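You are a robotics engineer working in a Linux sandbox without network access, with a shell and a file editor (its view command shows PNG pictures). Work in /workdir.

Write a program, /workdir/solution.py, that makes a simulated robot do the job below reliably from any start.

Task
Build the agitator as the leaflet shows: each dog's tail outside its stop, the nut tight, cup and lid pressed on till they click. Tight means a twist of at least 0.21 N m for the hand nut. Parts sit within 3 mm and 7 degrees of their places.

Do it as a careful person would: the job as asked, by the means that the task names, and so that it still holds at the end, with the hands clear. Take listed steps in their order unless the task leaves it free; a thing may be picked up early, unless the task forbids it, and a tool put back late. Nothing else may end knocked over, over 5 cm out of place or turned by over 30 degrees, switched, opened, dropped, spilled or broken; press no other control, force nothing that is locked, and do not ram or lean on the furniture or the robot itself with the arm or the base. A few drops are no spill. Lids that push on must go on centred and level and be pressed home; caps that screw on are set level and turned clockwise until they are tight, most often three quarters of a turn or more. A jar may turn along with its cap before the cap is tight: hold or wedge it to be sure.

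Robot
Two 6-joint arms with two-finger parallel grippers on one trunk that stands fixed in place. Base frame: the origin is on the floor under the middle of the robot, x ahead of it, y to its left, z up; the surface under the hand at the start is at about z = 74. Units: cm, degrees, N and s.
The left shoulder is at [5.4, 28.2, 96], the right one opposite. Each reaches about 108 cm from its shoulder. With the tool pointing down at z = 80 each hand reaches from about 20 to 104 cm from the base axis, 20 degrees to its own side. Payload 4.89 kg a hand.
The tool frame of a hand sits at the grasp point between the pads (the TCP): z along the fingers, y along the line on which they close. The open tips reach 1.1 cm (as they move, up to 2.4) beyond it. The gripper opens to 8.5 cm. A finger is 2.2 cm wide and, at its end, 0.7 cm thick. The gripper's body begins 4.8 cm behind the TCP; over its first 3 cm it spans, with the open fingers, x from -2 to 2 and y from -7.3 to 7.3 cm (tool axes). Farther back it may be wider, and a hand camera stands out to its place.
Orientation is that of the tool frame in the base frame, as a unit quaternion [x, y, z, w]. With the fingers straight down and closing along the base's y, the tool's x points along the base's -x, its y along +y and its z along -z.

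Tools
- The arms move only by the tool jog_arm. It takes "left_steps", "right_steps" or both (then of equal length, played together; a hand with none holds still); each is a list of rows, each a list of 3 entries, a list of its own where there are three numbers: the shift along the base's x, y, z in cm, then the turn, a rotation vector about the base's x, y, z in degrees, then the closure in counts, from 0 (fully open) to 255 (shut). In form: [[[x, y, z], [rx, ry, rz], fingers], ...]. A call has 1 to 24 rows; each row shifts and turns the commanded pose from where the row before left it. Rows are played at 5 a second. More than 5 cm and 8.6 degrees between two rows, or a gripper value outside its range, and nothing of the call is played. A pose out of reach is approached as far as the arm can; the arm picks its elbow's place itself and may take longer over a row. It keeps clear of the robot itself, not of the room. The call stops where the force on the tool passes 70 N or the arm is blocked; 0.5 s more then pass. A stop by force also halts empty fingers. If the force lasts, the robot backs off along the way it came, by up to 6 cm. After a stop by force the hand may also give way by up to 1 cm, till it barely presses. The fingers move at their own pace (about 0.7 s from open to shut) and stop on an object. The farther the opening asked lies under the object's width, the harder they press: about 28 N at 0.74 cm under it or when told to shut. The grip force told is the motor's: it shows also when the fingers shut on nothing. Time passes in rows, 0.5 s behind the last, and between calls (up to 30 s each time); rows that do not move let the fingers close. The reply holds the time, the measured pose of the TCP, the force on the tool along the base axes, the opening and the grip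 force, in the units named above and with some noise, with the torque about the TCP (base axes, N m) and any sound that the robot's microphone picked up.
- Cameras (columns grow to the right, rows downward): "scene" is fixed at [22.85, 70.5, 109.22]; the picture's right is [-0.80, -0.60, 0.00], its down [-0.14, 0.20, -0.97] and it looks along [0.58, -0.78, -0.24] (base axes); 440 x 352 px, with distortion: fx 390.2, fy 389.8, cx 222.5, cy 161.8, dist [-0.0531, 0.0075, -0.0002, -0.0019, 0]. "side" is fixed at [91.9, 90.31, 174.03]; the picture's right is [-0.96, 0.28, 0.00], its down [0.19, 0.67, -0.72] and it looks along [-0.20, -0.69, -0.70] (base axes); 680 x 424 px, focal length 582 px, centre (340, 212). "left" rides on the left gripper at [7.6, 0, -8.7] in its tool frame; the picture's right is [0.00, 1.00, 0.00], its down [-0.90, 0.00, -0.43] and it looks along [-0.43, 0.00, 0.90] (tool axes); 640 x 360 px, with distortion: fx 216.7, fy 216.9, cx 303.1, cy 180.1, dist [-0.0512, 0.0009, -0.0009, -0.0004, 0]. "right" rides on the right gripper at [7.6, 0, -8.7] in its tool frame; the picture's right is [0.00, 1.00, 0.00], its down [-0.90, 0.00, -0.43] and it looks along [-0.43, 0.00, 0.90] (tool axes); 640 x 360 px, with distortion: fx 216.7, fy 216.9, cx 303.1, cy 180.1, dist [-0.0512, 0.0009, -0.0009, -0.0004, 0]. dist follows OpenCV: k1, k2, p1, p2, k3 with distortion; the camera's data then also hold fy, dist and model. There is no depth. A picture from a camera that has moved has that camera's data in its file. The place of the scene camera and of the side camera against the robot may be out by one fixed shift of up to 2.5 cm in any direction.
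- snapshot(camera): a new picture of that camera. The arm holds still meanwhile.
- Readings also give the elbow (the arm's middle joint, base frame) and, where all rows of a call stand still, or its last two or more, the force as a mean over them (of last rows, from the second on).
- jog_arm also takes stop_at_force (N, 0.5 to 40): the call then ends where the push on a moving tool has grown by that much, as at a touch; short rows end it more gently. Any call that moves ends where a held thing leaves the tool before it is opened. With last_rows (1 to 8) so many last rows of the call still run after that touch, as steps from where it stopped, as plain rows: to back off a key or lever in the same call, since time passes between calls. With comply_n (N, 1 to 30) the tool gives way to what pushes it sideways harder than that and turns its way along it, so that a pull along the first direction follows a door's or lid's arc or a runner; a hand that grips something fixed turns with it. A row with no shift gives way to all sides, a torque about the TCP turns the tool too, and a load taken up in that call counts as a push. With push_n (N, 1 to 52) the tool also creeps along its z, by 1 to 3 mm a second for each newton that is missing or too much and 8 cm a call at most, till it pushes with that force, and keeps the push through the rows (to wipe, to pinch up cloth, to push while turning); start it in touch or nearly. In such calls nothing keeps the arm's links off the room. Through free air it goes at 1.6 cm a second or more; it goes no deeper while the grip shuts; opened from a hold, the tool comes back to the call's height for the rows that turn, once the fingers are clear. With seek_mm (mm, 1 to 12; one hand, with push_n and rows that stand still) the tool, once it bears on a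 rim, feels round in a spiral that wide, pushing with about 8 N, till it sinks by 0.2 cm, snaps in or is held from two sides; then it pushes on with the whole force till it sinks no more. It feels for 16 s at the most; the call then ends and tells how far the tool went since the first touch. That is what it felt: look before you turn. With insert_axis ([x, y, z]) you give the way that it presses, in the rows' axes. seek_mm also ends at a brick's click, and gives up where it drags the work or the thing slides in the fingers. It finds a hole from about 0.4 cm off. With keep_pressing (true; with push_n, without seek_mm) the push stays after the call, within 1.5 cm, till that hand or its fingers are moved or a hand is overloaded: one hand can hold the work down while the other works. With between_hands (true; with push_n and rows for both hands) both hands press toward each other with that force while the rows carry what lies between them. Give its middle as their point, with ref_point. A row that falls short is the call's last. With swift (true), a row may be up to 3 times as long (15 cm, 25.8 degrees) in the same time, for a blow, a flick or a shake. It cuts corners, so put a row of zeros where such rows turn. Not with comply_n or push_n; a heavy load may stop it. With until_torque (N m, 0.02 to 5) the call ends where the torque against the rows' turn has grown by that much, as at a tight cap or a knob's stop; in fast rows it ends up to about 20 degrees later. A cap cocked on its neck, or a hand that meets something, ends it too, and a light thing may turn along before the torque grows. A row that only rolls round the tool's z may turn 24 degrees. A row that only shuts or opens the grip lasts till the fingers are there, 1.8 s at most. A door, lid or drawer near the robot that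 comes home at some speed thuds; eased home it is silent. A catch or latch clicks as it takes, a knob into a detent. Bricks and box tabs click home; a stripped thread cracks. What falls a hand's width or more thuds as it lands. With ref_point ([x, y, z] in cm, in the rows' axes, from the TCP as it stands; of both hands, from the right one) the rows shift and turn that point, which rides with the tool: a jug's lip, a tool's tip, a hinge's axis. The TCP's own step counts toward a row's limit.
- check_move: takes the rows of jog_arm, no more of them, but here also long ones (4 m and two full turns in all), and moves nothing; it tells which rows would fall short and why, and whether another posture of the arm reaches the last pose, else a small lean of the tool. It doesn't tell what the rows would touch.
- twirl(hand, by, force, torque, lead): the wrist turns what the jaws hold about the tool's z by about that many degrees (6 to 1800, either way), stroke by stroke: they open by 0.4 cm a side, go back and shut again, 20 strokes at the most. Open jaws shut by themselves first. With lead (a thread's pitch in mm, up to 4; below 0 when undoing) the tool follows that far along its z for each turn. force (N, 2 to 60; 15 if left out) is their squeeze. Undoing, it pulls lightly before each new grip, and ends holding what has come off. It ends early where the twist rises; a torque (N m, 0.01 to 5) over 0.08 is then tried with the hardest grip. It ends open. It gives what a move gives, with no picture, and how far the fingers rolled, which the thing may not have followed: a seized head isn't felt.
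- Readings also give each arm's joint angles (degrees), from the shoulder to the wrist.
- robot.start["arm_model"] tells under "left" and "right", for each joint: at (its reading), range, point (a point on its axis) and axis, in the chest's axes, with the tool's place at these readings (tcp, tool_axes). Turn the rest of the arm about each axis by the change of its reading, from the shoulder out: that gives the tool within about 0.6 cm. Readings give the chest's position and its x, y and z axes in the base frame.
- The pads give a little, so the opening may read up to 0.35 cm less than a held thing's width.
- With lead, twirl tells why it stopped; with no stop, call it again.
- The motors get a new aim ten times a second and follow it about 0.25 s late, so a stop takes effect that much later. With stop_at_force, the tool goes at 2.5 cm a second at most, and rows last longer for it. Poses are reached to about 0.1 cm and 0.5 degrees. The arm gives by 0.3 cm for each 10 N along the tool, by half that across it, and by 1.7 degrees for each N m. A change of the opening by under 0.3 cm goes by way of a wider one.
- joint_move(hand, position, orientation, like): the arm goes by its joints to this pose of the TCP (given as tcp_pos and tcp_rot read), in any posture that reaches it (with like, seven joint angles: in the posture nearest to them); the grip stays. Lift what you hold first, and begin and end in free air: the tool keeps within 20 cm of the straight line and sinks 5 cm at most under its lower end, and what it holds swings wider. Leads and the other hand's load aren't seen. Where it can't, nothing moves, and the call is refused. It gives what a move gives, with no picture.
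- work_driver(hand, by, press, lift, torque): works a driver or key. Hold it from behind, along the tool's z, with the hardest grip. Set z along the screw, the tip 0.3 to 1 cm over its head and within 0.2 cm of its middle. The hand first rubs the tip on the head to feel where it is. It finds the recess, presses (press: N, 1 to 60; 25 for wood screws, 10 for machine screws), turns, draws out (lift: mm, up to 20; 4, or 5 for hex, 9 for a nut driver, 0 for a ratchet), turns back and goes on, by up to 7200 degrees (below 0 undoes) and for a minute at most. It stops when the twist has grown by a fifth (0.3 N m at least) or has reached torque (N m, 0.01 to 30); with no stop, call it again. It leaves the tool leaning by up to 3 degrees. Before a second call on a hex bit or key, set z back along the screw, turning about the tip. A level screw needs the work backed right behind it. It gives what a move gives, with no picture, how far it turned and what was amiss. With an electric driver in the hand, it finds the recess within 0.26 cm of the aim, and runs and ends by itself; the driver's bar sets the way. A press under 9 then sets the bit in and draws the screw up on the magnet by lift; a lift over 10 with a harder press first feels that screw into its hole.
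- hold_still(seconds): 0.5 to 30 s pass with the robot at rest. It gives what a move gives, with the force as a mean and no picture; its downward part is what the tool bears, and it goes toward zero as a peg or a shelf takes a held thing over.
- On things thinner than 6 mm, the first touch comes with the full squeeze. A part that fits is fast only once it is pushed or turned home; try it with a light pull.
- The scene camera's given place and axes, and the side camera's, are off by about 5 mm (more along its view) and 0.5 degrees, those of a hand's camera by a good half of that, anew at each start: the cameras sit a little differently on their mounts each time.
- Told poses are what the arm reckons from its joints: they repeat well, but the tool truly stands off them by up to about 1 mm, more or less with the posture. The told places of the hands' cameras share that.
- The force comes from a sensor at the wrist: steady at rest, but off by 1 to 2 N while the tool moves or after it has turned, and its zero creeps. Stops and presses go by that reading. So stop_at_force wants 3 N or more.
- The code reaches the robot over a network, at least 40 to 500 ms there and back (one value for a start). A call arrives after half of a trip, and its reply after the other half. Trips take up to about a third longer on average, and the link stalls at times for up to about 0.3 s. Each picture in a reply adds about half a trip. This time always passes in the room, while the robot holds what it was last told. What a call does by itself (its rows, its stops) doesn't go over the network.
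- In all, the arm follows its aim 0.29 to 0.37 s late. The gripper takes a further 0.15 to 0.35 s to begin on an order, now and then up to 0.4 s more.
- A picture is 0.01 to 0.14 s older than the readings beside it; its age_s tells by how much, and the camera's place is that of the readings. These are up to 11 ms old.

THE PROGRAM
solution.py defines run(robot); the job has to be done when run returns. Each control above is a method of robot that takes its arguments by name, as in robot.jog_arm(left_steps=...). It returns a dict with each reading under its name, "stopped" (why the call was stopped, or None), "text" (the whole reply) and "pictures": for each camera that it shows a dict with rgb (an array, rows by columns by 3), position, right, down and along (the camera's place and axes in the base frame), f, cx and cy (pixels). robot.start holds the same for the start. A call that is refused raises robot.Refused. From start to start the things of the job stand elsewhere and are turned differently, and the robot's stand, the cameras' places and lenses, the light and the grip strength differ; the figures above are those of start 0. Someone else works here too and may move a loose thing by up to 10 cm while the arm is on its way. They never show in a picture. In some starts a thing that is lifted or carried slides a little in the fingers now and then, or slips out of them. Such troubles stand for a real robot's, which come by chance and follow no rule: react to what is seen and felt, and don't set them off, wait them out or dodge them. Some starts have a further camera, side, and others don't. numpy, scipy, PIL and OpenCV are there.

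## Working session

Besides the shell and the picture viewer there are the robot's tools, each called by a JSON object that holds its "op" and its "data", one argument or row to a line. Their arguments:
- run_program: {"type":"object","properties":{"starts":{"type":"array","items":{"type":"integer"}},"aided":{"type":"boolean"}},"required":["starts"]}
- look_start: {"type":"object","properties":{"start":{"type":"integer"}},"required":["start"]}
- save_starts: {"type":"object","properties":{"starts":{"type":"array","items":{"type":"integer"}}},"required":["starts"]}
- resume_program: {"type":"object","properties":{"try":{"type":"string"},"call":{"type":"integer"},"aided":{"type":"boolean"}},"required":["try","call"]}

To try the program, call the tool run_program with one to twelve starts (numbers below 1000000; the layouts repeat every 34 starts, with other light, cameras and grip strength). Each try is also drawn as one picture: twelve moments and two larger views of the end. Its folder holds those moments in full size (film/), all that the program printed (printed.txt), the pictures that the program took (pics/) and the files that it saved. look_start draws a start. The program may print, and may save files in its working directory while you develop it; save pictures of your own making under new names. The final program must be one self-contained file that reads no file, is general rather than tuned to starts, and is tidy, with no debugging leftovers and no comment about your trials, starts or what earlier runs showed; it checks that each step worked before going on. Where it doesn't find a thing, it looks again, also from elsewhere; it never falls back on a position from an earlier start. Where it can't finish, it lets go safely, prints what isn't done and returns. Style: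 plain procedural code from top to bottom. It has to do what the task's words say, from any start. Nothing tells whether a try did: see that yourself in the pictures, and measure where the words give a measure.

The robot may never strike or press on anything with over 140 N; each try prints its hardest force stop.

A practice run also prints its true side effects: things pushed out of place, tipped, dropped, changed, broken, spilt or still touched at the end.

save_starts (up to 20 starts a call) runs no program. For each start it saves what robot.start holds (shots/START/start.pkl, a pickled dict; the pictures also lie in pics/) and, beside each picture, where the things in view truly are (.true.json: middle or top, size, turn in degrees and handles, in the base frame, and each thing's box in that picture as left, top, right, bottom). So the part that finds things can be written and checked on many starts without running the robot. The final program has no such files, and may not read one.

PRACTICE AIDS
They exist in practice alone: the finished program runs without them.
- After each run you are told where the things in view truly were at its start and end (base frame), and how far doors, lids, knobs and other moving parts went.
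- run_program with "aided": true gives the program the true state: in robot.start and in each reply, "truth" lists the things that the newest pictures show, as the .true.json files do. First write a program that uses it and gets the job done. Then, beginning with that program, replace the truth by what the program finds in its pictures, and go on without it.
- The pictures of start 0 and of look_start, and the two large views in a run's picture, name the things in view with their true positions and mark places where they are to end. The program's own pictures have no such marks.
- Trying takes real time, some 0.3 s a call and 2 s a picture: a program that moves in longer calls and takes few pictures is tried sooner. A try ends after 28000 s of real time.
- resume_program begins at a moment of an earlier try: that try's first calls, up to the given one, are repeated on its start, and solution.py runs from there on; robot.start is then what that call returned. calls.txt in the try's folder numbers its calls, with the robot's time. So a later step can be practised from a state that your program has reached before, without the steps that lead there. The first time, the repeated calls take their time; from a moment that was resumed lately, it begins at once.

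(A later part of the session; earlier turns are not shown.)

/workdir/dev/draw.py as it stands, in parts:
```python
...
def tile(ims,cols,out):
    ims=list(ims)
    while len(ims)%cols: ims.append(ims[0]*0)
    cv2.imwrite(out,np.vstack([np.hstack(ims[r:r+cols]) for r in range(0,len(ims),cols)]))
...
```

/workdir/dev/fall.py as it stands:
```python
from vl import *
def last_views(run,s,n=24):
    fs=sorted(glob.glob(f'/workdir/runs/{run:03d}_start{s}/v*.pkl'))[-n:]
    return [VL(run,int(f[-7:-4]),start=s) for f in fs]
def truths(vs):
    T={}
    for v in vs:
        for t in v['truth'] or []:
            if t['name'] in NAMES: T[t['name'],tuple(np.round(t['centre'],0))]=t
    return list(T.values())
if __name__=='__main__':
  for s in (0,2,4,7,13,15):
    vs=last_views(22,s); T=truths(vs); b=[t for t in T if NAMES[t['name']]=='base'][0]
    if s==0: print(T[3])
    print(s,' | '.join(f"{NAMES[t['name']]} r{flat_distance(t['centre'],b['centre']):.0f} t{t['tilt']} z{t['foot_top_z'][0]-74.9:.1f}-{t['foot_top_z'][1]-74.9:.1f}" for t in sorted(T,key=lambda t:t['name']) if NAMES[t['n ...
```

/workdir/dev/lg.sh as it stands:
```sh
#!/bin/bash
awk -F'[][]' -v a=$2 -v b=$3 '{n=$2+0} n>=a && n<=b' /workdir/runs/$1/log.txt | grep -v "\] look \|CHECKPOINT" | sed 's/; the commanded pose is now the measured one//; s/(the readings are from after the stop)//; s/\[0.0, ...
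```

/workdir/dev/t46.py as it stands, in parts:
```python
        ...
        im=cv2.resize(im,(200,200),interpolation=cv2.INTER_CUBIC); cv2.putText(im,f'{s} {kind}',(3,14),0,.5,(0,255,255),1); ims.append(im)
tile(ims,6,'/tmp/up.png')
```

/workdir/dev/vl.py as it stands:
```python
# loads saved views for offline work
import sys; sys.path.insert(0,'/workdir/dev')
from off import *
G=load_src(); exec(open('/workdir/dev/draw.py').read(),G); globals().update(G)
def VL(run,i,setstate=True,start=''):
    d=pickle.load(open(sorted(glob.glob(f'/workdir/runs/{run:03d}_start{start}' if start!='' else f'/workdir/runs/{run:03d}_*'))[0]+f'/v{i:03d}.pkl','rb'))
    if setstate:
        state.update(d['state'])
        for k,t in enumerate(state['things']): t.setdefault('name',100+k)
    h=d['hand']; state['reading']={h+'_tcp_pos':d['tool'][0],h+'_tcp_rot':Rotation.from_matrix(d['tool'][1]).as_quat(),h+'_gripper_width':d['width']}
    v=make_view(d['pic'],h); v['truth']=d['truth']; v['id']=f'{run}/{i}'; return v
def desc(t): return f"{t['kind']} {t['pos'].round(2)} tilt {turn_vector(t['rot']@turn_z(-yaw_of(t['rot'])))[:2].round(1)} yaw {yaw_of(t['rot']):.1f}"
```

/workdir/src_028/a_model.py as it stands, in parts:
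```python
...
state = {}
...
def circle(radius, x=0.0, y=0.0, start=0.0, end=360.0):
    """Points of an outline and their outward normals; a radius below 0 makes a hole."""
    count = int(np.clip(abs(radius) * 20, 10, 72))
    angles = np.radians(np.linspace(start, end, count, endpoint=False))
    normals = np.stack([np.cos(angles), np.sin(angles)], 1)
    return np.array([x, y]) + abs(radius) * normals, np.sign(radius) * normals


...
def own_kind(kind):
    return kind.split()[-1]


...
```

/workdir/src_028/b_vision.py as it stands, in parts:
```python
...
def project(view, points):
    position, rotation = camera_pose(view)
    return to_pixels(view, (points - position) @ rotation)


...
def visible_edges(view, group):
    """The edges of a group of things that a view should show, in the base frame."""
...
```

{"op": "run_program", "data": {
  "starts": [2,4,7,13],
  "aided": true
}}

```text
start 2: the program ran to its end; ended at 1525 s after 635 calls; force stops 0; side effects: none; picture: runs/031_start2/film.png
truly, at the start (base frame, cm): agitator base middle [78.7, -6.3, 86.8], turned -91.0 degrees; thrust ring middle [79.9, 36.0, 75.3], turned 143.0 degrees; auger middle [78.6, 16.9, 79.7], turned 37.0 degrees; dog cam middle [69.6, -29.5, 75.7], turned 37.0 degrees; drive dog middle [59.7, -37.3, 75.8], turned -21.0 degrees; drive dog middle [61.1, -31.4, 75.8], turned 44.0 degrees; drive dog middle [68.1, -37.5, 75.8], turned 136.0 degrees; drive dog middle [89.5, -24.0, 75.8], turned 157.0 degrees; retainer disc middle [64.6, 23.5, 76.0], turned -76.0 degrees; hand nut middle [80.8, 27.1, 75.7], turned -25.0 degrees; softener cup middle [66.4, -47.5, 79.1], turned 75.0 degrees; cup lid middle [82.6, -43.8, 76.1], turned 11.0 degrees
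truly, at the end (base frame, cm): agitator base middle [82.6, -1.8, 86.8], turned -90.0 degrees; thrust ring middle [82.6, -1.8, 84.8], turned 120.0 degrees; auger middle [82.6, -1.8, 90.1], turned 31.0 degrees; dog cam middle [69.6, -29.5, 75.7], turned 37.0 degrees; drive dog middle [59.7, -37.3, 75.8], turned -21.0 degrees; drive dog middle [61.1, -31.4, 75.8], turned 44.0 degrees; drive dog middle [68.1, -37.5, 75.8], turned 136.0 degrees; drive dog middle [89.5, -24.0, 75.8], turned 157.0 degrees; retainer disc middle [64.6, 23.5, 76.0], turned -76.0 degrees; hand nut middle [66.2, -11.2, 76.2], turned -146.0 degrees; softener cup middle [80.0, -24.8, 79.1], turned -19.0 degrees; cup lid middle [82.6, -43.8, 76.1], turned 11.0 degrees; agitator kit board middle [86.7, -6.5, 74.9], turned -91.0 degrees; leaflet middle [103.2, -29.4, 88.2], turned -91.0 degrees
| 0:ring S0@4 t-0.08 l40/24 [ring: base is not where it was] S1@50 l40/24 x1 -0.44 m0.57 | 96:auger l20/7 x1 -0.03 m0.77 [The agitator is built.] | 118:lying nut l40/24R close v045 t90 S1@132 ODD{('nut',(66.4,9.0,76.2)):90} F:lying nut0.54 v057 true t90 l40/33R STOOD S2@173 ODD{('nut',(66.4,12.3,75.7)):180} F:upturned nut0.60 v071 true t180 r40/52R r40/31R [nut is not where it was] S3@216 ODD{('nut',(66.2,-11.2,76.2)):90} F:lying nut0.53 v086 true t90 r40/30R [fingers met something over nut] S4@250 ODD{('nut',(66.2,-11.2,76.2)):90} F:lying nut0.51 v100 true t90 r40/30R [fingers met something over nut]
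| 284:upturned nut r40/31R [fingers met something over nut] S1@291 ODD{('nut',(66.2,-11.2,76.2)):90} F:lying nut0.54 v116 true t90 r40/30R [fingers met something over nut] S2@325 ODD{('nut',(66.2,-11.2,76.2)):90} F:lying nut0.53 v130 true t90 r40/30R [fingers met something over nut] S3@359 ODD{('nut',(66.2,-11.2,76.2)):90} F:lying nut0.53 v144 true t90 r40/30R [fingers met something over nut] S4@393 ODD{('nut',(66.2,-11.2,76.2)):90} F:lying nut0.52 v158 true t90 r40/30R [fingers met something over nut]
| 427:lying cup r30/14R S1@439 ODD{('nut',(66.2,-11.2,76.2)):90,('cup',(76.2,-19.9,79.6)):90} F:lying cup0.62 v174 true t90 r30/21R STOOD S2@479 ODD{('nut',(66.2,-11.2,76.2)):90} F:cup0.61 v188 true t0
| 505:upturned cup r-30/13R [part is out of reach] S1@519 ODD{('nut',(66.2,-11.2,76.2)):90,('cup',(75.8,-19.4,79.7)):90} F:lying cup0.67 v202 true t90 l-30/29R r30/18R [fingers did not get cup] S2@569 ODD{('nut',(66.2,-11.2,76.2)):90,('cup',(75.8,-18.8,79.7)):90} F:lying cup0.62 v218 true t90 r30/18R STOOD S3@609 ODD{('nut',(66.2,-11.2,76.2)):90} F:cup0.66 v232 true t0

start 4: the program ran to its end; ended at 1508 s after 626 calls; force stops 0; side effects: none; picture: runs/031_start4/film.png
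truly, at the start (base frame, cm): agitator base middle [80.8, 0.5, 86.8], turned -90.0 degrees; thrust ring middle [69.8, 19.1, 75.3], turned -90.0 degrees; auger middle [86.9, 20.8, 79.7], turned 26.0 degrees; dog cam middle [74.6, -23.0, 75.7], turned 34.0 degrees; drive dog middle [63.7, -37.9, 75.8], turned 42.0 degrees; drive dog middle [62.7, -14.9, 75.8], turned -14.0 degrees; drive dog middle [85.8, -30.0, 75.8], turned -122.0 degrees; drive dog middle [68.0, -35.6, 75.8], turned 0.0 degrees; retainer disc middle [87.0, 35.2, 76.0], turned -43.0 degrees; hand nut middle [75.1, 39.0, 75.7], turned -123.0 degrees; softener cup middle [86.7, -20.0, 79.1], turned -90.0 degrees; cup lid middle [80.3, -41.9, 76.1], turned 174.0 degrees
truly, at the end (base frame, cm): agitator base middle [81.9, -26.9, 86.8], turned -114.0 degrees; thrust ring middle [81.9, -26.9, 84.8], turned -115.0 degrees; auger middle [81.9, -26.9, 90.1], turned 50.0 degrees; dog cam middle [68.5, -33.3, 75.7], turned -28.0 degrees; drive dog middle [63.7, -37.9, 75.8], turned 42.0 degrees; drive dog middle [62.7, -14.9, 75.8], turned -14.0 degrees; drive dog middle [87.5, -36.9, 75.8], turned -25.0 degrees; drive dog middle [66.7, -37.3, 75.8], turned 64.0 degrees; retainer disc middle [87.0, 35.2, 76.0], turned -43.0 degrees; hand nut middle [66.5, 18.6, 76.2], turned -33.0 degrees; softener cup middle [70.7, -6.3, 79.1], turned -80.0 degrees; cup lid middle [80.3, -42.3, 76.1], turned 174.0 degrees; agitator kit board middle [88.8, 0.5, 74.9], turned -90.0 degrees
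| 0:ring S0@4 t-0.13 l40/24 x1 -0.49 m0.47 | 55:auger l20/6 x1 -0.00 m0.79 [The agitator is built.] | 79:lying nut l40/26R close v030 t90 S1@94 ODD{('nut',(66.5,18.6,76.2)):90} F:lying nut0.60 v042 true t90 l40/30R [fingers met something over nut] S2@129 ODD{('nut',(66.5,18.6,76.2)):90} F:lying nut0.57 v056 true t90 l40/28R [fingers met something over nut] S3@163 ODD{('nut',(66.5,18.6,76.2)):90} F:lying nut0.59 v070 true t90 l40/30R [fingers met something over nut] S4@198 ODD{('nut',(66.5,18.6,76.2)):90} F:lying nut0.52 v084 true t90 l40/28R [fingers met something over nut]
| 231:upturned nut l40/26R [fingers met something over nut] S1@239 ODD{('nut',(66.5,18.6,76.2)):90} F:lying nut0.59 v100 true t90 l40/30R [fingers met something over nut] S2@273 ODD{('nut',(66.5,18.6,76.2)):90} F:lying nut0.56 v114 true t90 l40/28R [fingers met something over nut] S3@307 ODD{('nut',(66.5,18.6,76.2)):90} F:lying nut0.59 v128 true t90 l40/30R [fingers met something over nut] S4@341 ODD{('nut',(66.5,18.6,76.2)):90} F:lying nut0.54 v142 true t90 l40/30R [fingers met something over nut]
| 377:lying cup r-30/16R S1@395 ODD{('nut',(66.5,18.6,76.2)):90,('cup',(82.2,20.6,79.7)):90} F:lying cup0.61 v158 true t90 l30/21R STOOD S2@436 ODD{('nut',(66.5,18.6,76.2)):90} F:cup0.67 v172 true t0
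| 461:upturned cup l-30/14R [part is out of reach] S1@475 ODD{('nut',(66.5,18.6,76.2)):90,('cup',(73.8,22.2,79.7)):90,('cup',(75.2,18.2,79.7)):90} F:lying cup0.56 v186 true t90 r-30/26R l30/13R [fingers did not get cup] S2@523 ODD{('nut',(66.5,18.6,76.2)):90,('cup',(75.0,7.4,79.6)):90} F:lying cup0.55 v202 true t90 l30/13R [fingers did not get cup] S3@559 ODD{('nut',(66.5,18.6,76.2)):90,('cup',(74.9,7.5,79.6)):90} F:lying cup0.60 v216 true t90 r-30/14R STOOD S4@600 ODD{('nut',(66.5,18.6,76.2)):90} F:cup0.60 v230 true t0

start 7: the program ran to its end; ended at 1309 s after 547 calls; force stops 0; side effects: none; picture: runs/031_start7/film.png
truly, at the start (base frame, cm): agitator base middle [83.8, -1.8, 86.8], turned -90.0 degrees; thrust ring middle [82.5, 36.1, 75.3], turned 147.0 degrees; auger middle [85.8, 23.8, 79.7], turned 93.0 degrees; dog cam middle [72.4, -42.3, 75.7], turned -73.0 degrees; drive dog middle [72.2, -21.7, 75.8], turned 140.0 degrees; drive dog middle [66.0, -20.0, 75.8], turned 9.0 degrees; drive dog middle [83.6, -45.3, 75.8], turned 117.0 degrees; drive dog middle [74.9, -30.8, 75.8], turned -68.0 degrees; retainer disc middle [70.0, 35.6, 76.0], turned -33.0 degrees; hand nut middle [75.7, 24.1, 75.7], turned -176.0 degrees; softener cup middle [89.8, -22.3, 79.1], turned -90.0 degrees; cup lid middle [89.2, -35.3, 76.1], turned -90.0 degrees
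truly, at the end (base frame, cm): agitator base middle [83.4, -1.5, 86.8], turned -90.0 degrees; thrust ring middle [83.4, -1.5, 84.8], turned 167.0 degrees; auger middle [83.5, -1.5, 90.1], turned 65.0 degrees; dog cam middle [72.4, -42.3, 75.7], turned -73.0 degrees; drive dog middle [72.2, -21.7, 75.8], turned 140.0 degrees; drive dog middle [66.0, -20.0, 75.8], turned 9.0 degrees; drive dog middle [83.6, -45.3, 75.8], turned 117.0 degrees; drive dog middle [74.9, -30.8, 75.8], turned -68.0 degrees; retainer disc middle [70.0, 35.6, 76.0], turned -33.0 degrees; hand nut middle [69.2, -27.7, 75.7], turned -141.0 degrees; softener cup middle [76.3, 18.4, 79.1], turned 140.0 degrees; cup lid middle [89.2, -35.3, 76.1], turned -90.0 degrees; agitator kit board middle [91.8, -1.8, 74.9], turned -90.0 degrees; leaflet middle [108.8, -24.3, 88.2], turned -90.0 degrees
| 0:ring S0@4 t-0.05 l40/25 x1 -0.46 m0.47 | 54:auger l25/8 x1 -0.04 m0.79 [The agitator is built.] | 75:lying nut l40/48R close v030 t90 S1@90 ODD{('nut',(70.7,16.3,76.2)):90} F:lying nut0.59 v042 true t90 l40/32R [fingers met something over nut] S2@124 ODD{('nut',(70.7,16.3,76.2)):90} F:lying nut0.59 v056 true t90 l40/30R [fingers met something over nut] S3@158 ODD{('nut',(70.7,16.3,76.2)):90} F:lying nut0.57 v070 true t90 l40/32R [fingers met something over nut] S4@193 ODD{('nut',(70.7,16.3,76.2)):90} F:lying nut0.57 v084 true t90 l40/30R [fingers met something over nut]
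| 226:upturned nut l40/29R [fingers met something over nut] S1@233 ODD{('nut',(70.7,16.3,76.2)):90} F:lying nut0.56 v100 true t90 l40/32R [nut slipped] S2@269 ODD{('nut',(69.5,-14.9,75.7)):180} F:upturned nut0.62 v114 true t180 l40/52R l40/32R [nut is not where it was] S3@310 ODD{('nut',(71.2,17.9,76.2)):90} F:lying nut0.60 v129 true t90 l40/30R [fingers met something over nut] S4@345 ODD{('nut',(71.2,17.9,76.2)):90} F:lying nut0.56 v143 true t90 l40/30R STOOD
| 384:lying cup r-30/15R S1@399 ODD{('nut',(69.2,-27.7,75.7)):180,('cup',(87.8,20.4,79.7)):90} F:lying cup0.66 v159 true t90 l35/39R l30/19R [fingers did not get cup] S2@450 ODD{('nut',(69.2,-27.7,75.7)):180,('cup',(86.7,35.0,79.7)):90} F:lying cup0.65 v175 true t90 l35/25R STOOD S3@491 ODD{('nut',(69.2,-27.7,75.7)):180} F:cup0.70 v189 true t0
| 516:upturned cup l-30/17R [cup is not where it was] S1@522 ODD{('nut',(69.2,-27.7,75.7)):180} F:cup0.73 v203 true t0

start 13: the program ran to its end; ended at 1517 s after 570 calls; force stops 0; side effects: none; picture: runs/031_start13/film.png
truly, at the start (base frame, cm): agitator base middle [81.4, 2.2, 86.8], turned -91.0 degrees; thrust ring middle [70.0, 35.9, 75.3], turned 134.0 degrees; auger middle [92.2, 26.1, 79.7], turned -25.0 degrees; dog cam middle [68.1, -28.9, 75.7], turned -172.0 degrees; drive dog middle [89.5, -27.8, 75.8], turned -29.0 degrees; drive dog middle [63.6, -5.9, 75.8], turned -143.0 degrees; drive dog middle [62.2, -20.1, 75.8], turned 28.0 degrees; drive dog middle [80.0, -30.7, 75.8], turned 126.0 degrees; retainer disc middle [90.1, 37.8, 76.0], turned -12.0 degrees; hand nut middle [79.0, 25.1, 75.7], turned -135.0 degrees; softener cup middle [80.0, -21.9, 79.1], turned 105.0 degrees; cup lid middle [85.9, -40.6, 76.1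], turned -97.0 degrees; agitator kit board middle [89.4, 2.1, 74.9], turned -91.0 degrees
truly, at the end (base frame, cm): agitator base middle [81.4, 2.2, 86.8], turned -91.0 degrees; thrust ring middle [81.4, 2.3, 84.8], turned 153.0 degrees; auger middle [81.4, 2.2, 90.1], turned -37.0 degrees; dog cam middle [68.1, -28.9, 75.7], turned -172.0 degrees; drive dog middle [89.5, -27.8, 75.8], turned -29.0 degrees; drive dog middle [63.6, -5.9, 75.8], turned -143.0 degrees; drive dog middle [62.2, -20.1, 75.8], turned 28.0 degrees; drive dog middle [80.0, -30.7, 75.8], turned 126.0 degrees; retainer disc middle [90.1, 37.8, 76.0], turned -12.0 degrees; hand nut middle [66.2, 38.6, 75.7], turned 112.0 degrees; softener cup middle [70.1, 16.8, 79.1], turned 153.0 degrees; cup lid middle [85.9, -40.6, 76.1], turned -97.0 degrees; agitator kit board middle [89.4, 2.1, 74.9], turned -91.0 degrees
| 0:ring S0@4 t-0.04 l40/26 x1 -0.52 m0.54 | 55:auger l20/6 x1 -0.13 m0.78 [The agitator is built.] | 77:lying nut l40/25R close v030 t0 S1@93 F:nut0.73 v042 true t0
| 118:upturned nut l40/26R l40/31R [fingers met something over upturned nut] S1@142 ODD{('nut',(68.0,14.1,76.2)):90} F:lying nut0.62 v058 true t90 l40/30R [fingers met something over nut] S2@178 ODD{('nut',(68.0,14.1,76.2)):90} F:lying nut0.59 v072 true t90 l40/28R [fingers met something over nut] S3@213 ODD{('nut',(68.0,14.1,76.2)):90} F:lying nut0.60 v086 true t90 l40/28R [fingers met something over nut] S4@246 ODD{('nut',(68.0,14.1,76.2)):90} F:lying nut0.59 v100 true t90 l40/30R STOOD
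| 287:lying cup r30/16R S1@302 ODD{('nut',(66.2,38.6,75.7)):180,('cup',(72.8,-16.0,79.6)):90} F:lying cup0.60 v116 true t90 r35/23R [fingers did not get cup] S2@338 ODD{('nut',(66.2,38.6,75.7)):180,('cup',(72.4,-16.1,79.7)):90} F:lying cup0.61 v130 true t90 r30/17R STOOD S3@378 ODD{('nut',(66.2,38.6,75.7)):180} F:cup0.68 v144 true t0
| 404:upturned cup l-30/15R [part is out of reach] S1@418 ODD{('nut',(66.2,38.6,75.7)):180,('cup',(82.2,24.5,79.6)):90} F:lying cup0.67 v158 true t90 l-30/28R r30/17R [fingers did not get cup] S2@469 ODD{('nut',(66.2,38.6,75.7)):180,('cup',(72.4,-15.9,79.6)):90} F:lying cup0.63 v174 true t90 r30/17R [fingers did not get cup] S3@504 ODD{('nut',(66.2,38.6,75.7)):180,('cup',(72.7,-15.8,79.6)):90} F:lying cup0.62 v188 true t90 l-30/18R STOOD S4@545 ODD{('nut',(66.2,38.6,75.7)):180} F:cup0.63 v202 true t0
```

```bash
cd /workdir/dev && cat > t47.py <<'EOF'
from fall import *
ims=[]
def crop(v,c,h,size=200):
    u=project(v,c[None])[0]; x,y=u.astype(int); im=np.pad(v['lens']['rgb'],((60,60),(60,60),(0,0)))[y+60-h:y+60+h,x+60-h:x+60+h,::-1].astype(np.float32)
    im=(255*np.clip(im/np.percentile(im,99.5),0,1)**.8).astype(np.uint8)
    return cv2.resize(im,(size,size),interpolation=cv2.INTER_CUBIC),lambda p:((project(v,p)-[x-h,y-h]+.5)*size/2/h-.5)
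for s,ids in ((4,(29,30,43,44)),(7,(29,30,43,44)),(2,(45,58,72,73))):
    for i in ids:
        v=VL(31,i,start=s); nut=[t for t in state['things'] if own_kind(t['kind'])=='nut']; t=[t for t in v['truth'] if t['name']=='hand nut']
        if not t: ims.append(np.zeros((600,300,3),np.uint8)[:400,:200]); continue
        im,pr=crop(v,np.array(t[0]['centre']),40); im2=im.copy()
        if nut:
            for a in pr(visible_edges(v,nut)[0]): cv2.circle(im2,tuple(int(round(x)) for x in a),1,(0,0,255),-1)
        cv2.putText(im,f"{s}/{i} t{t[0]['tilt']}",(3,14),0,.5,(0,255,255),1); ims.append(np.vstack([im,im2]))
tile(ims,6,'/tmp/up.png')
EOF
python t47.py; cd ..; dev/lg.sh 031_start4 118 130 200 | grep -v FOUND | tail -12
```

```text
[122  271.1]    l 8 [1.17,-3.26,-23.22] [4.4,-0.2,-11.8] 124  -> [65.31,12.1,80.77] F [-2.0,5.8,-5.9] T [0.19,-0.28,-0.25] w 4.44 0.1  
[123  271.1] fit 043 nut table by [-0.04,-0.14,-0.0] [-0.0,-0.0,0.1] at [66.98,19.54,76.24] [75.7,-48.7] -122.8 agree [0.67,56.0]  err [0.48,0.94,1.74] 0.2 tilt 90
[124  272.6]    l 1 [0.6,2.98,-2.12] [-0.3,0.5,0.2] 124  -> [65.94,15.09,78.65] F [-1.3,5.2,-6.0] T [0.22,-0.22,-0.15] w 4.44 0.0  
[125  272.6] fit 044 nut table by [0.01,0.0,-0.02] [0.0,-0.0,-0.5] at [67.0,19.55,76.22] [75.2,-49.4] -123.3 agree [0.65,56.0]  err [0.5,0.95,1.72] -0.3 tilt 90
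[125  272.6] GRIP {'cost': 30.23642395713179,'hand': 'left','way': Way(heading=None,width=2.76,low=0.1,gap=1.6,ahead=0.5,aside=0,effort=0,leans=[40],slack=0.3,room=1.2),'lean': 40,'pick': np.float64(-
[126  274.1]    l 1 [-0.07,0.01,-0.01] [0.0,-0.5,-0.4] 124  -> [65.88,15.09,78.66] F [-2.0,5.4,-5.5] T [0.17,-0.28,-0.25] w 4.44 0.2  
[127  276.0]    l 8 [0.31,1.83,-1.21] 0 124 sf6 -> [66.04,15.84,78.22] F [0.8,0.7,1.1] T [0.04,0.06,0.09] w 4.4 0.1 STOP row 6 (left hand): the force on the tool changed by as much as was asked; the c
[128  277.1]    l 1 [-0.55,-3.3,2.19] 0 124  -> [65.41,12.5,80.36] F [0.4,0.7,0.0] T [-0.05,0.05,0.01] w 4.44 0.0  
[128  277.1] PRINT the fingers met something over the nut
[129  278.7]    l 2 0 0 105  -> [65.42,12.5,80.38] F [0.3,0.6,-0.6] T [0.04,0.03,0.01] w 5.04 0.0  
[129  278.7] NOTE S2@129
[130  284.4]    l 24 [9.34,-3.24,23.4] [-33.4,-27.3,96.8] 105  -> [74.78,9.25,103.72] F [0.6,-2.0,3.1] T [0.39,0.04,-0.09] w 5.04 0.0  
```

View /tmp/up.png

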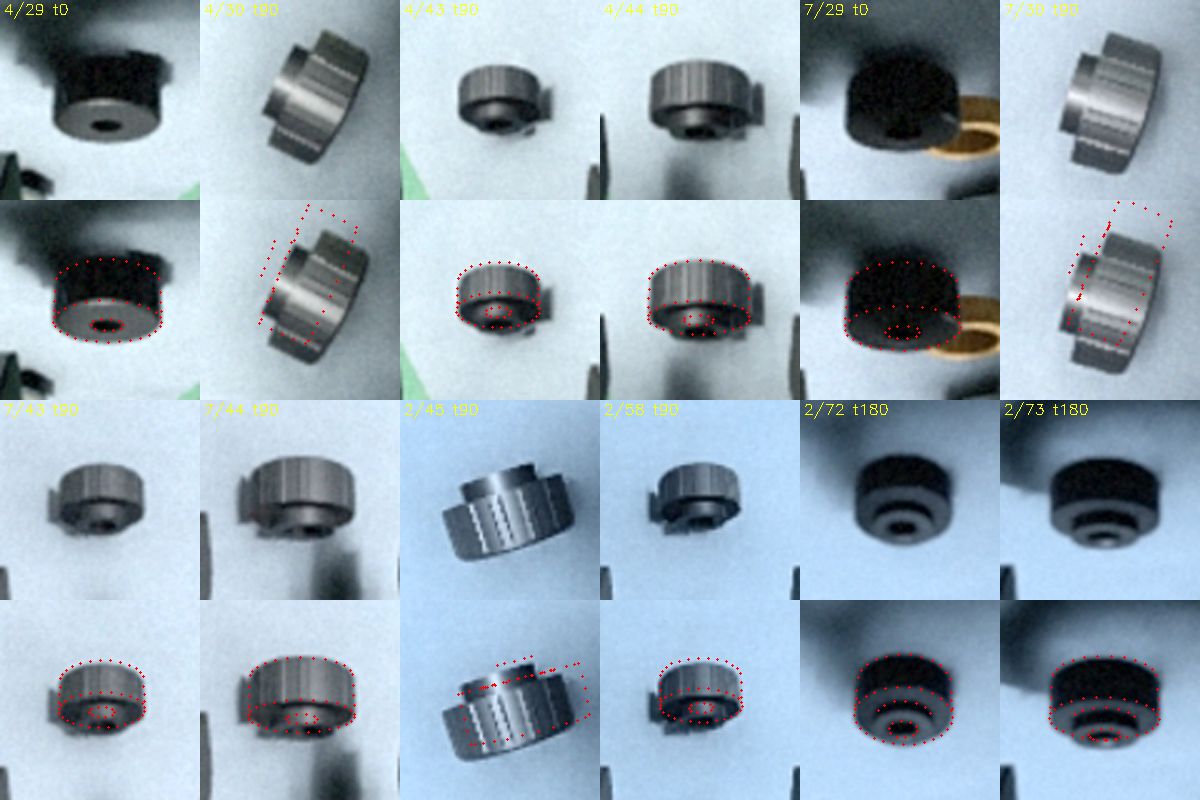

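```bash
cd /workdir && dev/lg.sh 031_start4 116 122 170 | grep -v "FOUND\|fit\|PLAN\|board"; echo; dev/lg.sh 031_start7 377 384 170 | grep -v "FOUND\|fit\|PLAN\|GRIP"; echo;  dev/lg.sh 031_start13 136 141 170 | grep -v "FOUND\|fit\|PLAN\|GRIP"; echo; grep "FOUND base" runs/031_start4/log.txt | cut -c1-70 | tail -7
```

```text
[116  238.7]    r 11 [5.43,8.88,0.02] [-17.8,-23.1,-53.7] 0  -> [76.65,-22.95,103.8] F [-3.0,-1.7,-1.8] T [0.16,-0.38,0.2] w 8.51 0.0  
[118  241.7]    r 9 [-9.32,6.47,0.05] [14.5,-0.5,-52.4] 0  -> [67.28,-16.47,103.96] F [-3.3,-2.6,-2.7] T [0.39,-0.38,0.1] w 8.51 0.1  
[119  241.7] NOTE ODD{('nut',(66.5,18.6,76.2)):90}
[119  241.7] NOTE F:lying nut0.60
[119  241.7] NOTE v042 true t90
[119  241.7] NOTE l40/30R
[120  263.0]    r 15 [-15.36,-23.11,6.95] [-0.0,0.4,120.5] 0  -> [51.98,-39.54,110.86] F [-0.4,0.4,-0.1] T [-0.07,-0.03,0.0] w 8.51 0.0  
[121  268.7]    l 24 [14.01,-39.14,-7.04] [11.1,38.7,-142.2] 124  -> [64.16,15.32,103.9] F [-1.5,5.5,-5.6] T [0.11,-0.1,-0.07] w 4.44 0.0  
[122  271.1]    l 8 [1.17,-3.26,-23.22] [4.4,-0.2,-11.8] 124  -> [65.31,12.1,80.77] F [-2.0,5.8,-5.9] T [0.19,-0.28,-0.25] w 4.44 0.1  

[377  868.6]    l 8 [-0.55,-1.66,-1.35] 0 124 sf6 -> [71.79,19.75,77.86] F [0.1,0.0,0.8] T [-0.01,0.06,-0.03] w 4.4 0.0 STOP row 8 (left hand): the force on the tool chan
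[378  870.4]    l 2 0 0 255  -> [71.78,19.78,77.77] F [-0.4,-0.3,1.3] T [0.16,-0.08,0.03] w 2.63 30.7  
[379  871.8]    l 3 [0.0,0.0,1.0] 0 255  -> [71.79,19.79,78.78] F [-0.1,-0.2,-0.7] T [-0.05,0.01,-0.02] w 2.63 31.0  
[380  877.4]    l 24 [-3.18,-38.25,2.38] [33.0,-60.6,-59.7] 255  -> [68.64,-18.44,81.17] F [-2.6,-3.1,2.5] T [0.49,-0.26,0.04] w 2.63 30.5  
[381  879.2]    l 5 [-0.9,-8.23,-1.62] [-3.6,-16.7,-14.0] 255  -> [67.74,-26.69,79.51] F [-2.6,-4.7,3.4] T [0.71,-0.11,0.3] w 2.63 30.0  
[382  883.0]    l 17 [0.0,0.0,-2.5] 0 255 sf4 -> [67.74,-26.7,77.66] F [0.3,-0.1,0.7] T [0.01,0.04,0.0] w 2.63 31.0 STOP row 16 (left hand): the force on the tool changed
[383  884.6]    l 2 0 0 159  -> [67.74,-26.7,77.67] F [0.1,0.5,-0.2] T [-0.07,0.0,-0.04] w 3.15 0.0  
[384  886.5]    l 6 [0.0,0.0,5.0] 0 159  -> [67.73,-26.68,82.63] F [0.1,0.0,-0.7] T [-0.04,-0.04,-0.01] w 3.15 0.0  
[384  886.5] NOTE STOOD
[384  886.5] NOTE | 384:lying cup
[384  886.5] NOTE r-30/15R

[136  330.1]    l 2 [3.07,1.51,-2.29] [0.0,-0.3,-0.3] 124  -> [65.28,11.52,78.94] F [4.1,4.6,0.5] T [-0.37,0.4,-0.1] w 4.39 0.0  
[138  331.9]    l 1 [-0.08,0.05,-0.08] [-0.7,-0.7,-0.6] 124  -> [65.16,11.46,78.84] F [4.8,4.6,0.7] T [-0.36,0.49,-0.05] w 4.39 0.0  
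[139  333.2]    l 1 [0.03,0.08,0.01] [0.1,-0.0,-0.1] 124  -> [65.2,11.61,78.83] F [4.4,4.5,0.3] T [-0.34,0.41,-0.08] w 4.39 0.0  
[140  335.7]    l 8 [1.31,1.14,-1.28] 0 124 sf6 -> [66.11,12.39,78.02] F [0.0,0.5,0.7] T [0.01,-0.02,-0.02] w 4.39 0.0 STOP row 8 (left hand): the force on the tool chang
[141  337.1]    l 2 [-2.43,-2.11,2.37] 0 124  -> [63.66,10.33,80.32] F [0.1,0.0,0.0] T [0.01,0.02,0.01] w 4.39 0.0  
[141  337.1] PRINT the fingers met something over the upturned nut

[367  823.6] FOUND base table [80.75, 0.54, 74.81] 0.3 merit 0.65
[421  956.5] FOUND base table [80.38, 0.64, 74.81] 0.3 merit 0.65
[461 1068.2] FOUND base table [80.44, 0.58, 74.81] 0.1 merit 0.62
[500 1174.7] FOUND base table [81.93, -26.91, 74.81] -23.9 merit 0.59
[548 1299.0] FOUND base table [81.93, -26.92, 74.81] -23.9 merit 0.57
[584 1395.5] FOUND base table [81.93, -26.92, 74.81] -24.0 merit 0.57
[626 1507.8] FOUND base table [81.94, -26.91, 74.81] -23.6 merit 0.6
```

```bash
cd /workdir && dev/lg.sh 031_start4 461 478 200 | grep -v "FOUND\|PLAN\|board\|GRIP"; echo; grep -B3 "PRINT the fingers did not get the cup" runs/031_start*/log.txt | grep "255" | sed 's/runs.031_//; s/jog_arm //; s/, /,/g' | cut -c1-170; ls runs/031_start4/film
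```

```text
[461 1068.2] NOTE ODD{('nut',(66.5,18.6,76.2)):90}
[461 1068.2] NOTE F:cup0.67
[461 1068.2] NOTE v172 true t0
[461 1068.2] NOTE | 461:upturned cup
[461 1068.2] NOTE l-30/14R
[462 1102.3]    r 16 [-13.48,-14.83,7.04] [0.1,0.0,126.9] 206  -> [51.96,-39.62,110.92] F [0.3,2.8,-0.9] T [-0.35,0.08,-0.03] w 1.61 0.1  
[463 1105.2]    l 10 [18.3,-12.24,-21.22] [-6.9,29.2,-4.7] 181  -> [68.57,42.25,89.69] F [1.7,-0.9,-0.7] T [-0.07,0.19,-0.04] w 2.49 0.1  
[464 1105.2] fit 173 cup table by [-0.02,0.05,-0.0] [0.0,0.0,1.0] at [68.87,37.77,74.85] [0.0,0.0] 1.0 agree [0.83,212.0]  err [-0.03,0.07,-0.05] 25.0 tilt 0
[465 1106.7]    l 1 [-0.05,0.07,-3.77] [-0.2,-0.1,-0.1] 181  -> [68.5,42.33,85.98] F [0.3,-0.9,0.2] T [-0.05,-0.05,-0.02] w 2.49 0.0  
[466 1106.7] fit 174 cup table by [-0.01,0.0,-0.01] [0.0,0.0,0.1] at [68.86,37.77,74.84] [0.0,0.0] 1.2 agree [0.8,213.0]  err [-0.04,0.07,-0.06] 25.2 tilt 0
[467 1109.5]    l 8 [0.0,0.0,-2.27] 0 181 sf6 -> [68.5,42.37,83.75] F [-0.3,0.4,0.0] T [-0.05,-0.05,0.05] w 2.49 0.1  
[468 1111.1]    l 2 0 0 255  -> [68.51,42.38,83.68] F [-0.1,0.3,-0.2] T [-0.01,0.0,0.04] w 0.55 35.0  
[469 1112.6]    l 3 [0.0,0.0,1.0] 0 255  -> [68.48,42.39,84.68] F [-0.5,0.1,-2.1] T [0.0,0.02,0.01] w 0.55 35.2  
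[470 1118.3]    l 24 [13.95,-33.39,2.44] [19.8,-55.3,-19.3] 255  -> [82.44,9.05,87.23] F [-0.5,6.2,0.8] T [-0.15,-0.02,-0.16] w 0.55 35.1  
[471 1122.0]    l 14 [0.37,-24.14,-3.45] [4.5,-30.9,-10.3] 255  -> [82.79,-15.13,83.82] F [-0.5,6.8,1.0] T [0.09,-0.09,-0.17] w 0.55 35.7  
[472 1124.1]    l 17 [0.0,0.0,-2.5] 0 255 sf4 -> [82.8,-15.21,83.34] F [-0.3,-0.4,-0.8] T [0.04,-0.01,0.02] w 0.55 35.7 STOP row 7 (left hand): the force on the tool changed by as much as was asked; t
[473 1125.8]    l 2 0 0 221  -> [82.83,-15.18,83.37] F [0.2,0.0,-0.5] T [0.01,-0.08,0.0] w 1.08 0.4  
[474 1128.0]    l 6 [-4.33,-0.88,2.34] 0 221  -> [78.49,-16.08,85.73] F [-0.4,0.3,-0.9] T [-0.03,-0.1,-0.08] w 1.12 0.0  
[474 1128.0] PRINT the part is out of reach
[475 1129.9]    l 2 0 0 204  -> [78.48,-16.09,85.73] F [-0.2,0.1,0.2] T [-0.02,0.02,-0.04] w 1.72 0.1  
[475 1129.9] NOTE S1@475
[476 1133.6]    l 14 [-4.9,32.81,18.12] [-7.6,61.4,-8.7] 204  -> [73.57,16.71,103.9] F [-0.1,-1.1,-0.7] T [-0.03,-0.08,-0.01] w 1.72 0.1  
[478 1136.0]    l 6 [-1.46,-11.04,-0.05] [-14.5,-25.6,-18.4] 204  -> [72.2,5.7,103.79] F [-0.6,-0.1,-1.2] T [-0.13,-0.19,0.0] w 1.72 0.0  

start13/log.txt-[335  845.2]    r 2 [0.0,0.0,0.0] [0.0,0.0,0.0] 255  -> [68.26,-20.89,79.82] F [0.1,0.3,0.6] T [-0.12,0.04,0.04] w 0.84 22.7  
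start13/log.txt-[466 1231.2]    r 2 [0.0,0.0,0.0] [0.0,0.0,0.0] 255  -> [77.74,-18.32,82.18] F [-0.5,-0.2,1.5] T [-0.03,0.04,-0.04] w 0.79 22.8  
start13/log.txt-[501 1336.3]    r 2 [0.0,0.0,0.0] [0.0,0.0,0.0] 255  -> [78.14,-18.18,82.09] F [-1.0,-0.1,3.0] T [-0.08,0.16,-0.03] w 0.84 22.8  
start2/log.txt-[566 1354.5]    r 2 [0.0,0.0,0.0] [0.0,0.0,0.0] 255  -> [71.74,-23.69,79.99] F [0.5,-0.2,3.1] T [0.05,-0.18,-0.02] w 0.84 34.7  
start4/log.txt-[520 1250.1]    l 2 [0.0,0.0,0.0] [0.0,0.0,0.0] 255  -> [73.75,13.79,79.34] F [1.5,-0.8,4.5] T [-0.17,-0.23,0.01] w 0.79 36.8  
start4/log.txt-[556 1345.2]    l 2 [0.0,0.0,0.0] [0.0,0.0,0.0] 255  -> [73.54,13.76,79.24] F [0.8,-1.1,5.7] T [-0.25,-0.22,-0.08] w 0.79 37.0  
start7/log.txt-[447 1060.0]    l 2 [0.0,0.0,0.0] [0.0,0.0,0.0] 255  -> [82.89,39.96,78.81] F [0.6,-0.3,6.6] T [-0.03,-0.31,0.09] w 0.81 30.7  
00_0s.png
01_36s.png
02_92s.png
03_138s.png
04_206s.png
05_313s.png
06_473s.png
07_682s.png
08_939s.png
09_1102s.png
10_1293s.png
11_1508s.png
```

```bash
cd /workdir; ls; wc -l src/*
```

```text
crop.py
dev
lay.py
m.png
m2.png
mont.py
pics
runs
shots
solution.py
src
src_019
src_020
src_022
src_024
src_025
src_028
src_refactor0
start0
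x.png
  225 src/a_model.py
  277 src/b_vision.py
  253 src/c_arm.py
  223 src/d_plan.py
  366 src/e_find.py
  414 src/f_steps.py
  103 src/g_run.py
 1861 total
```

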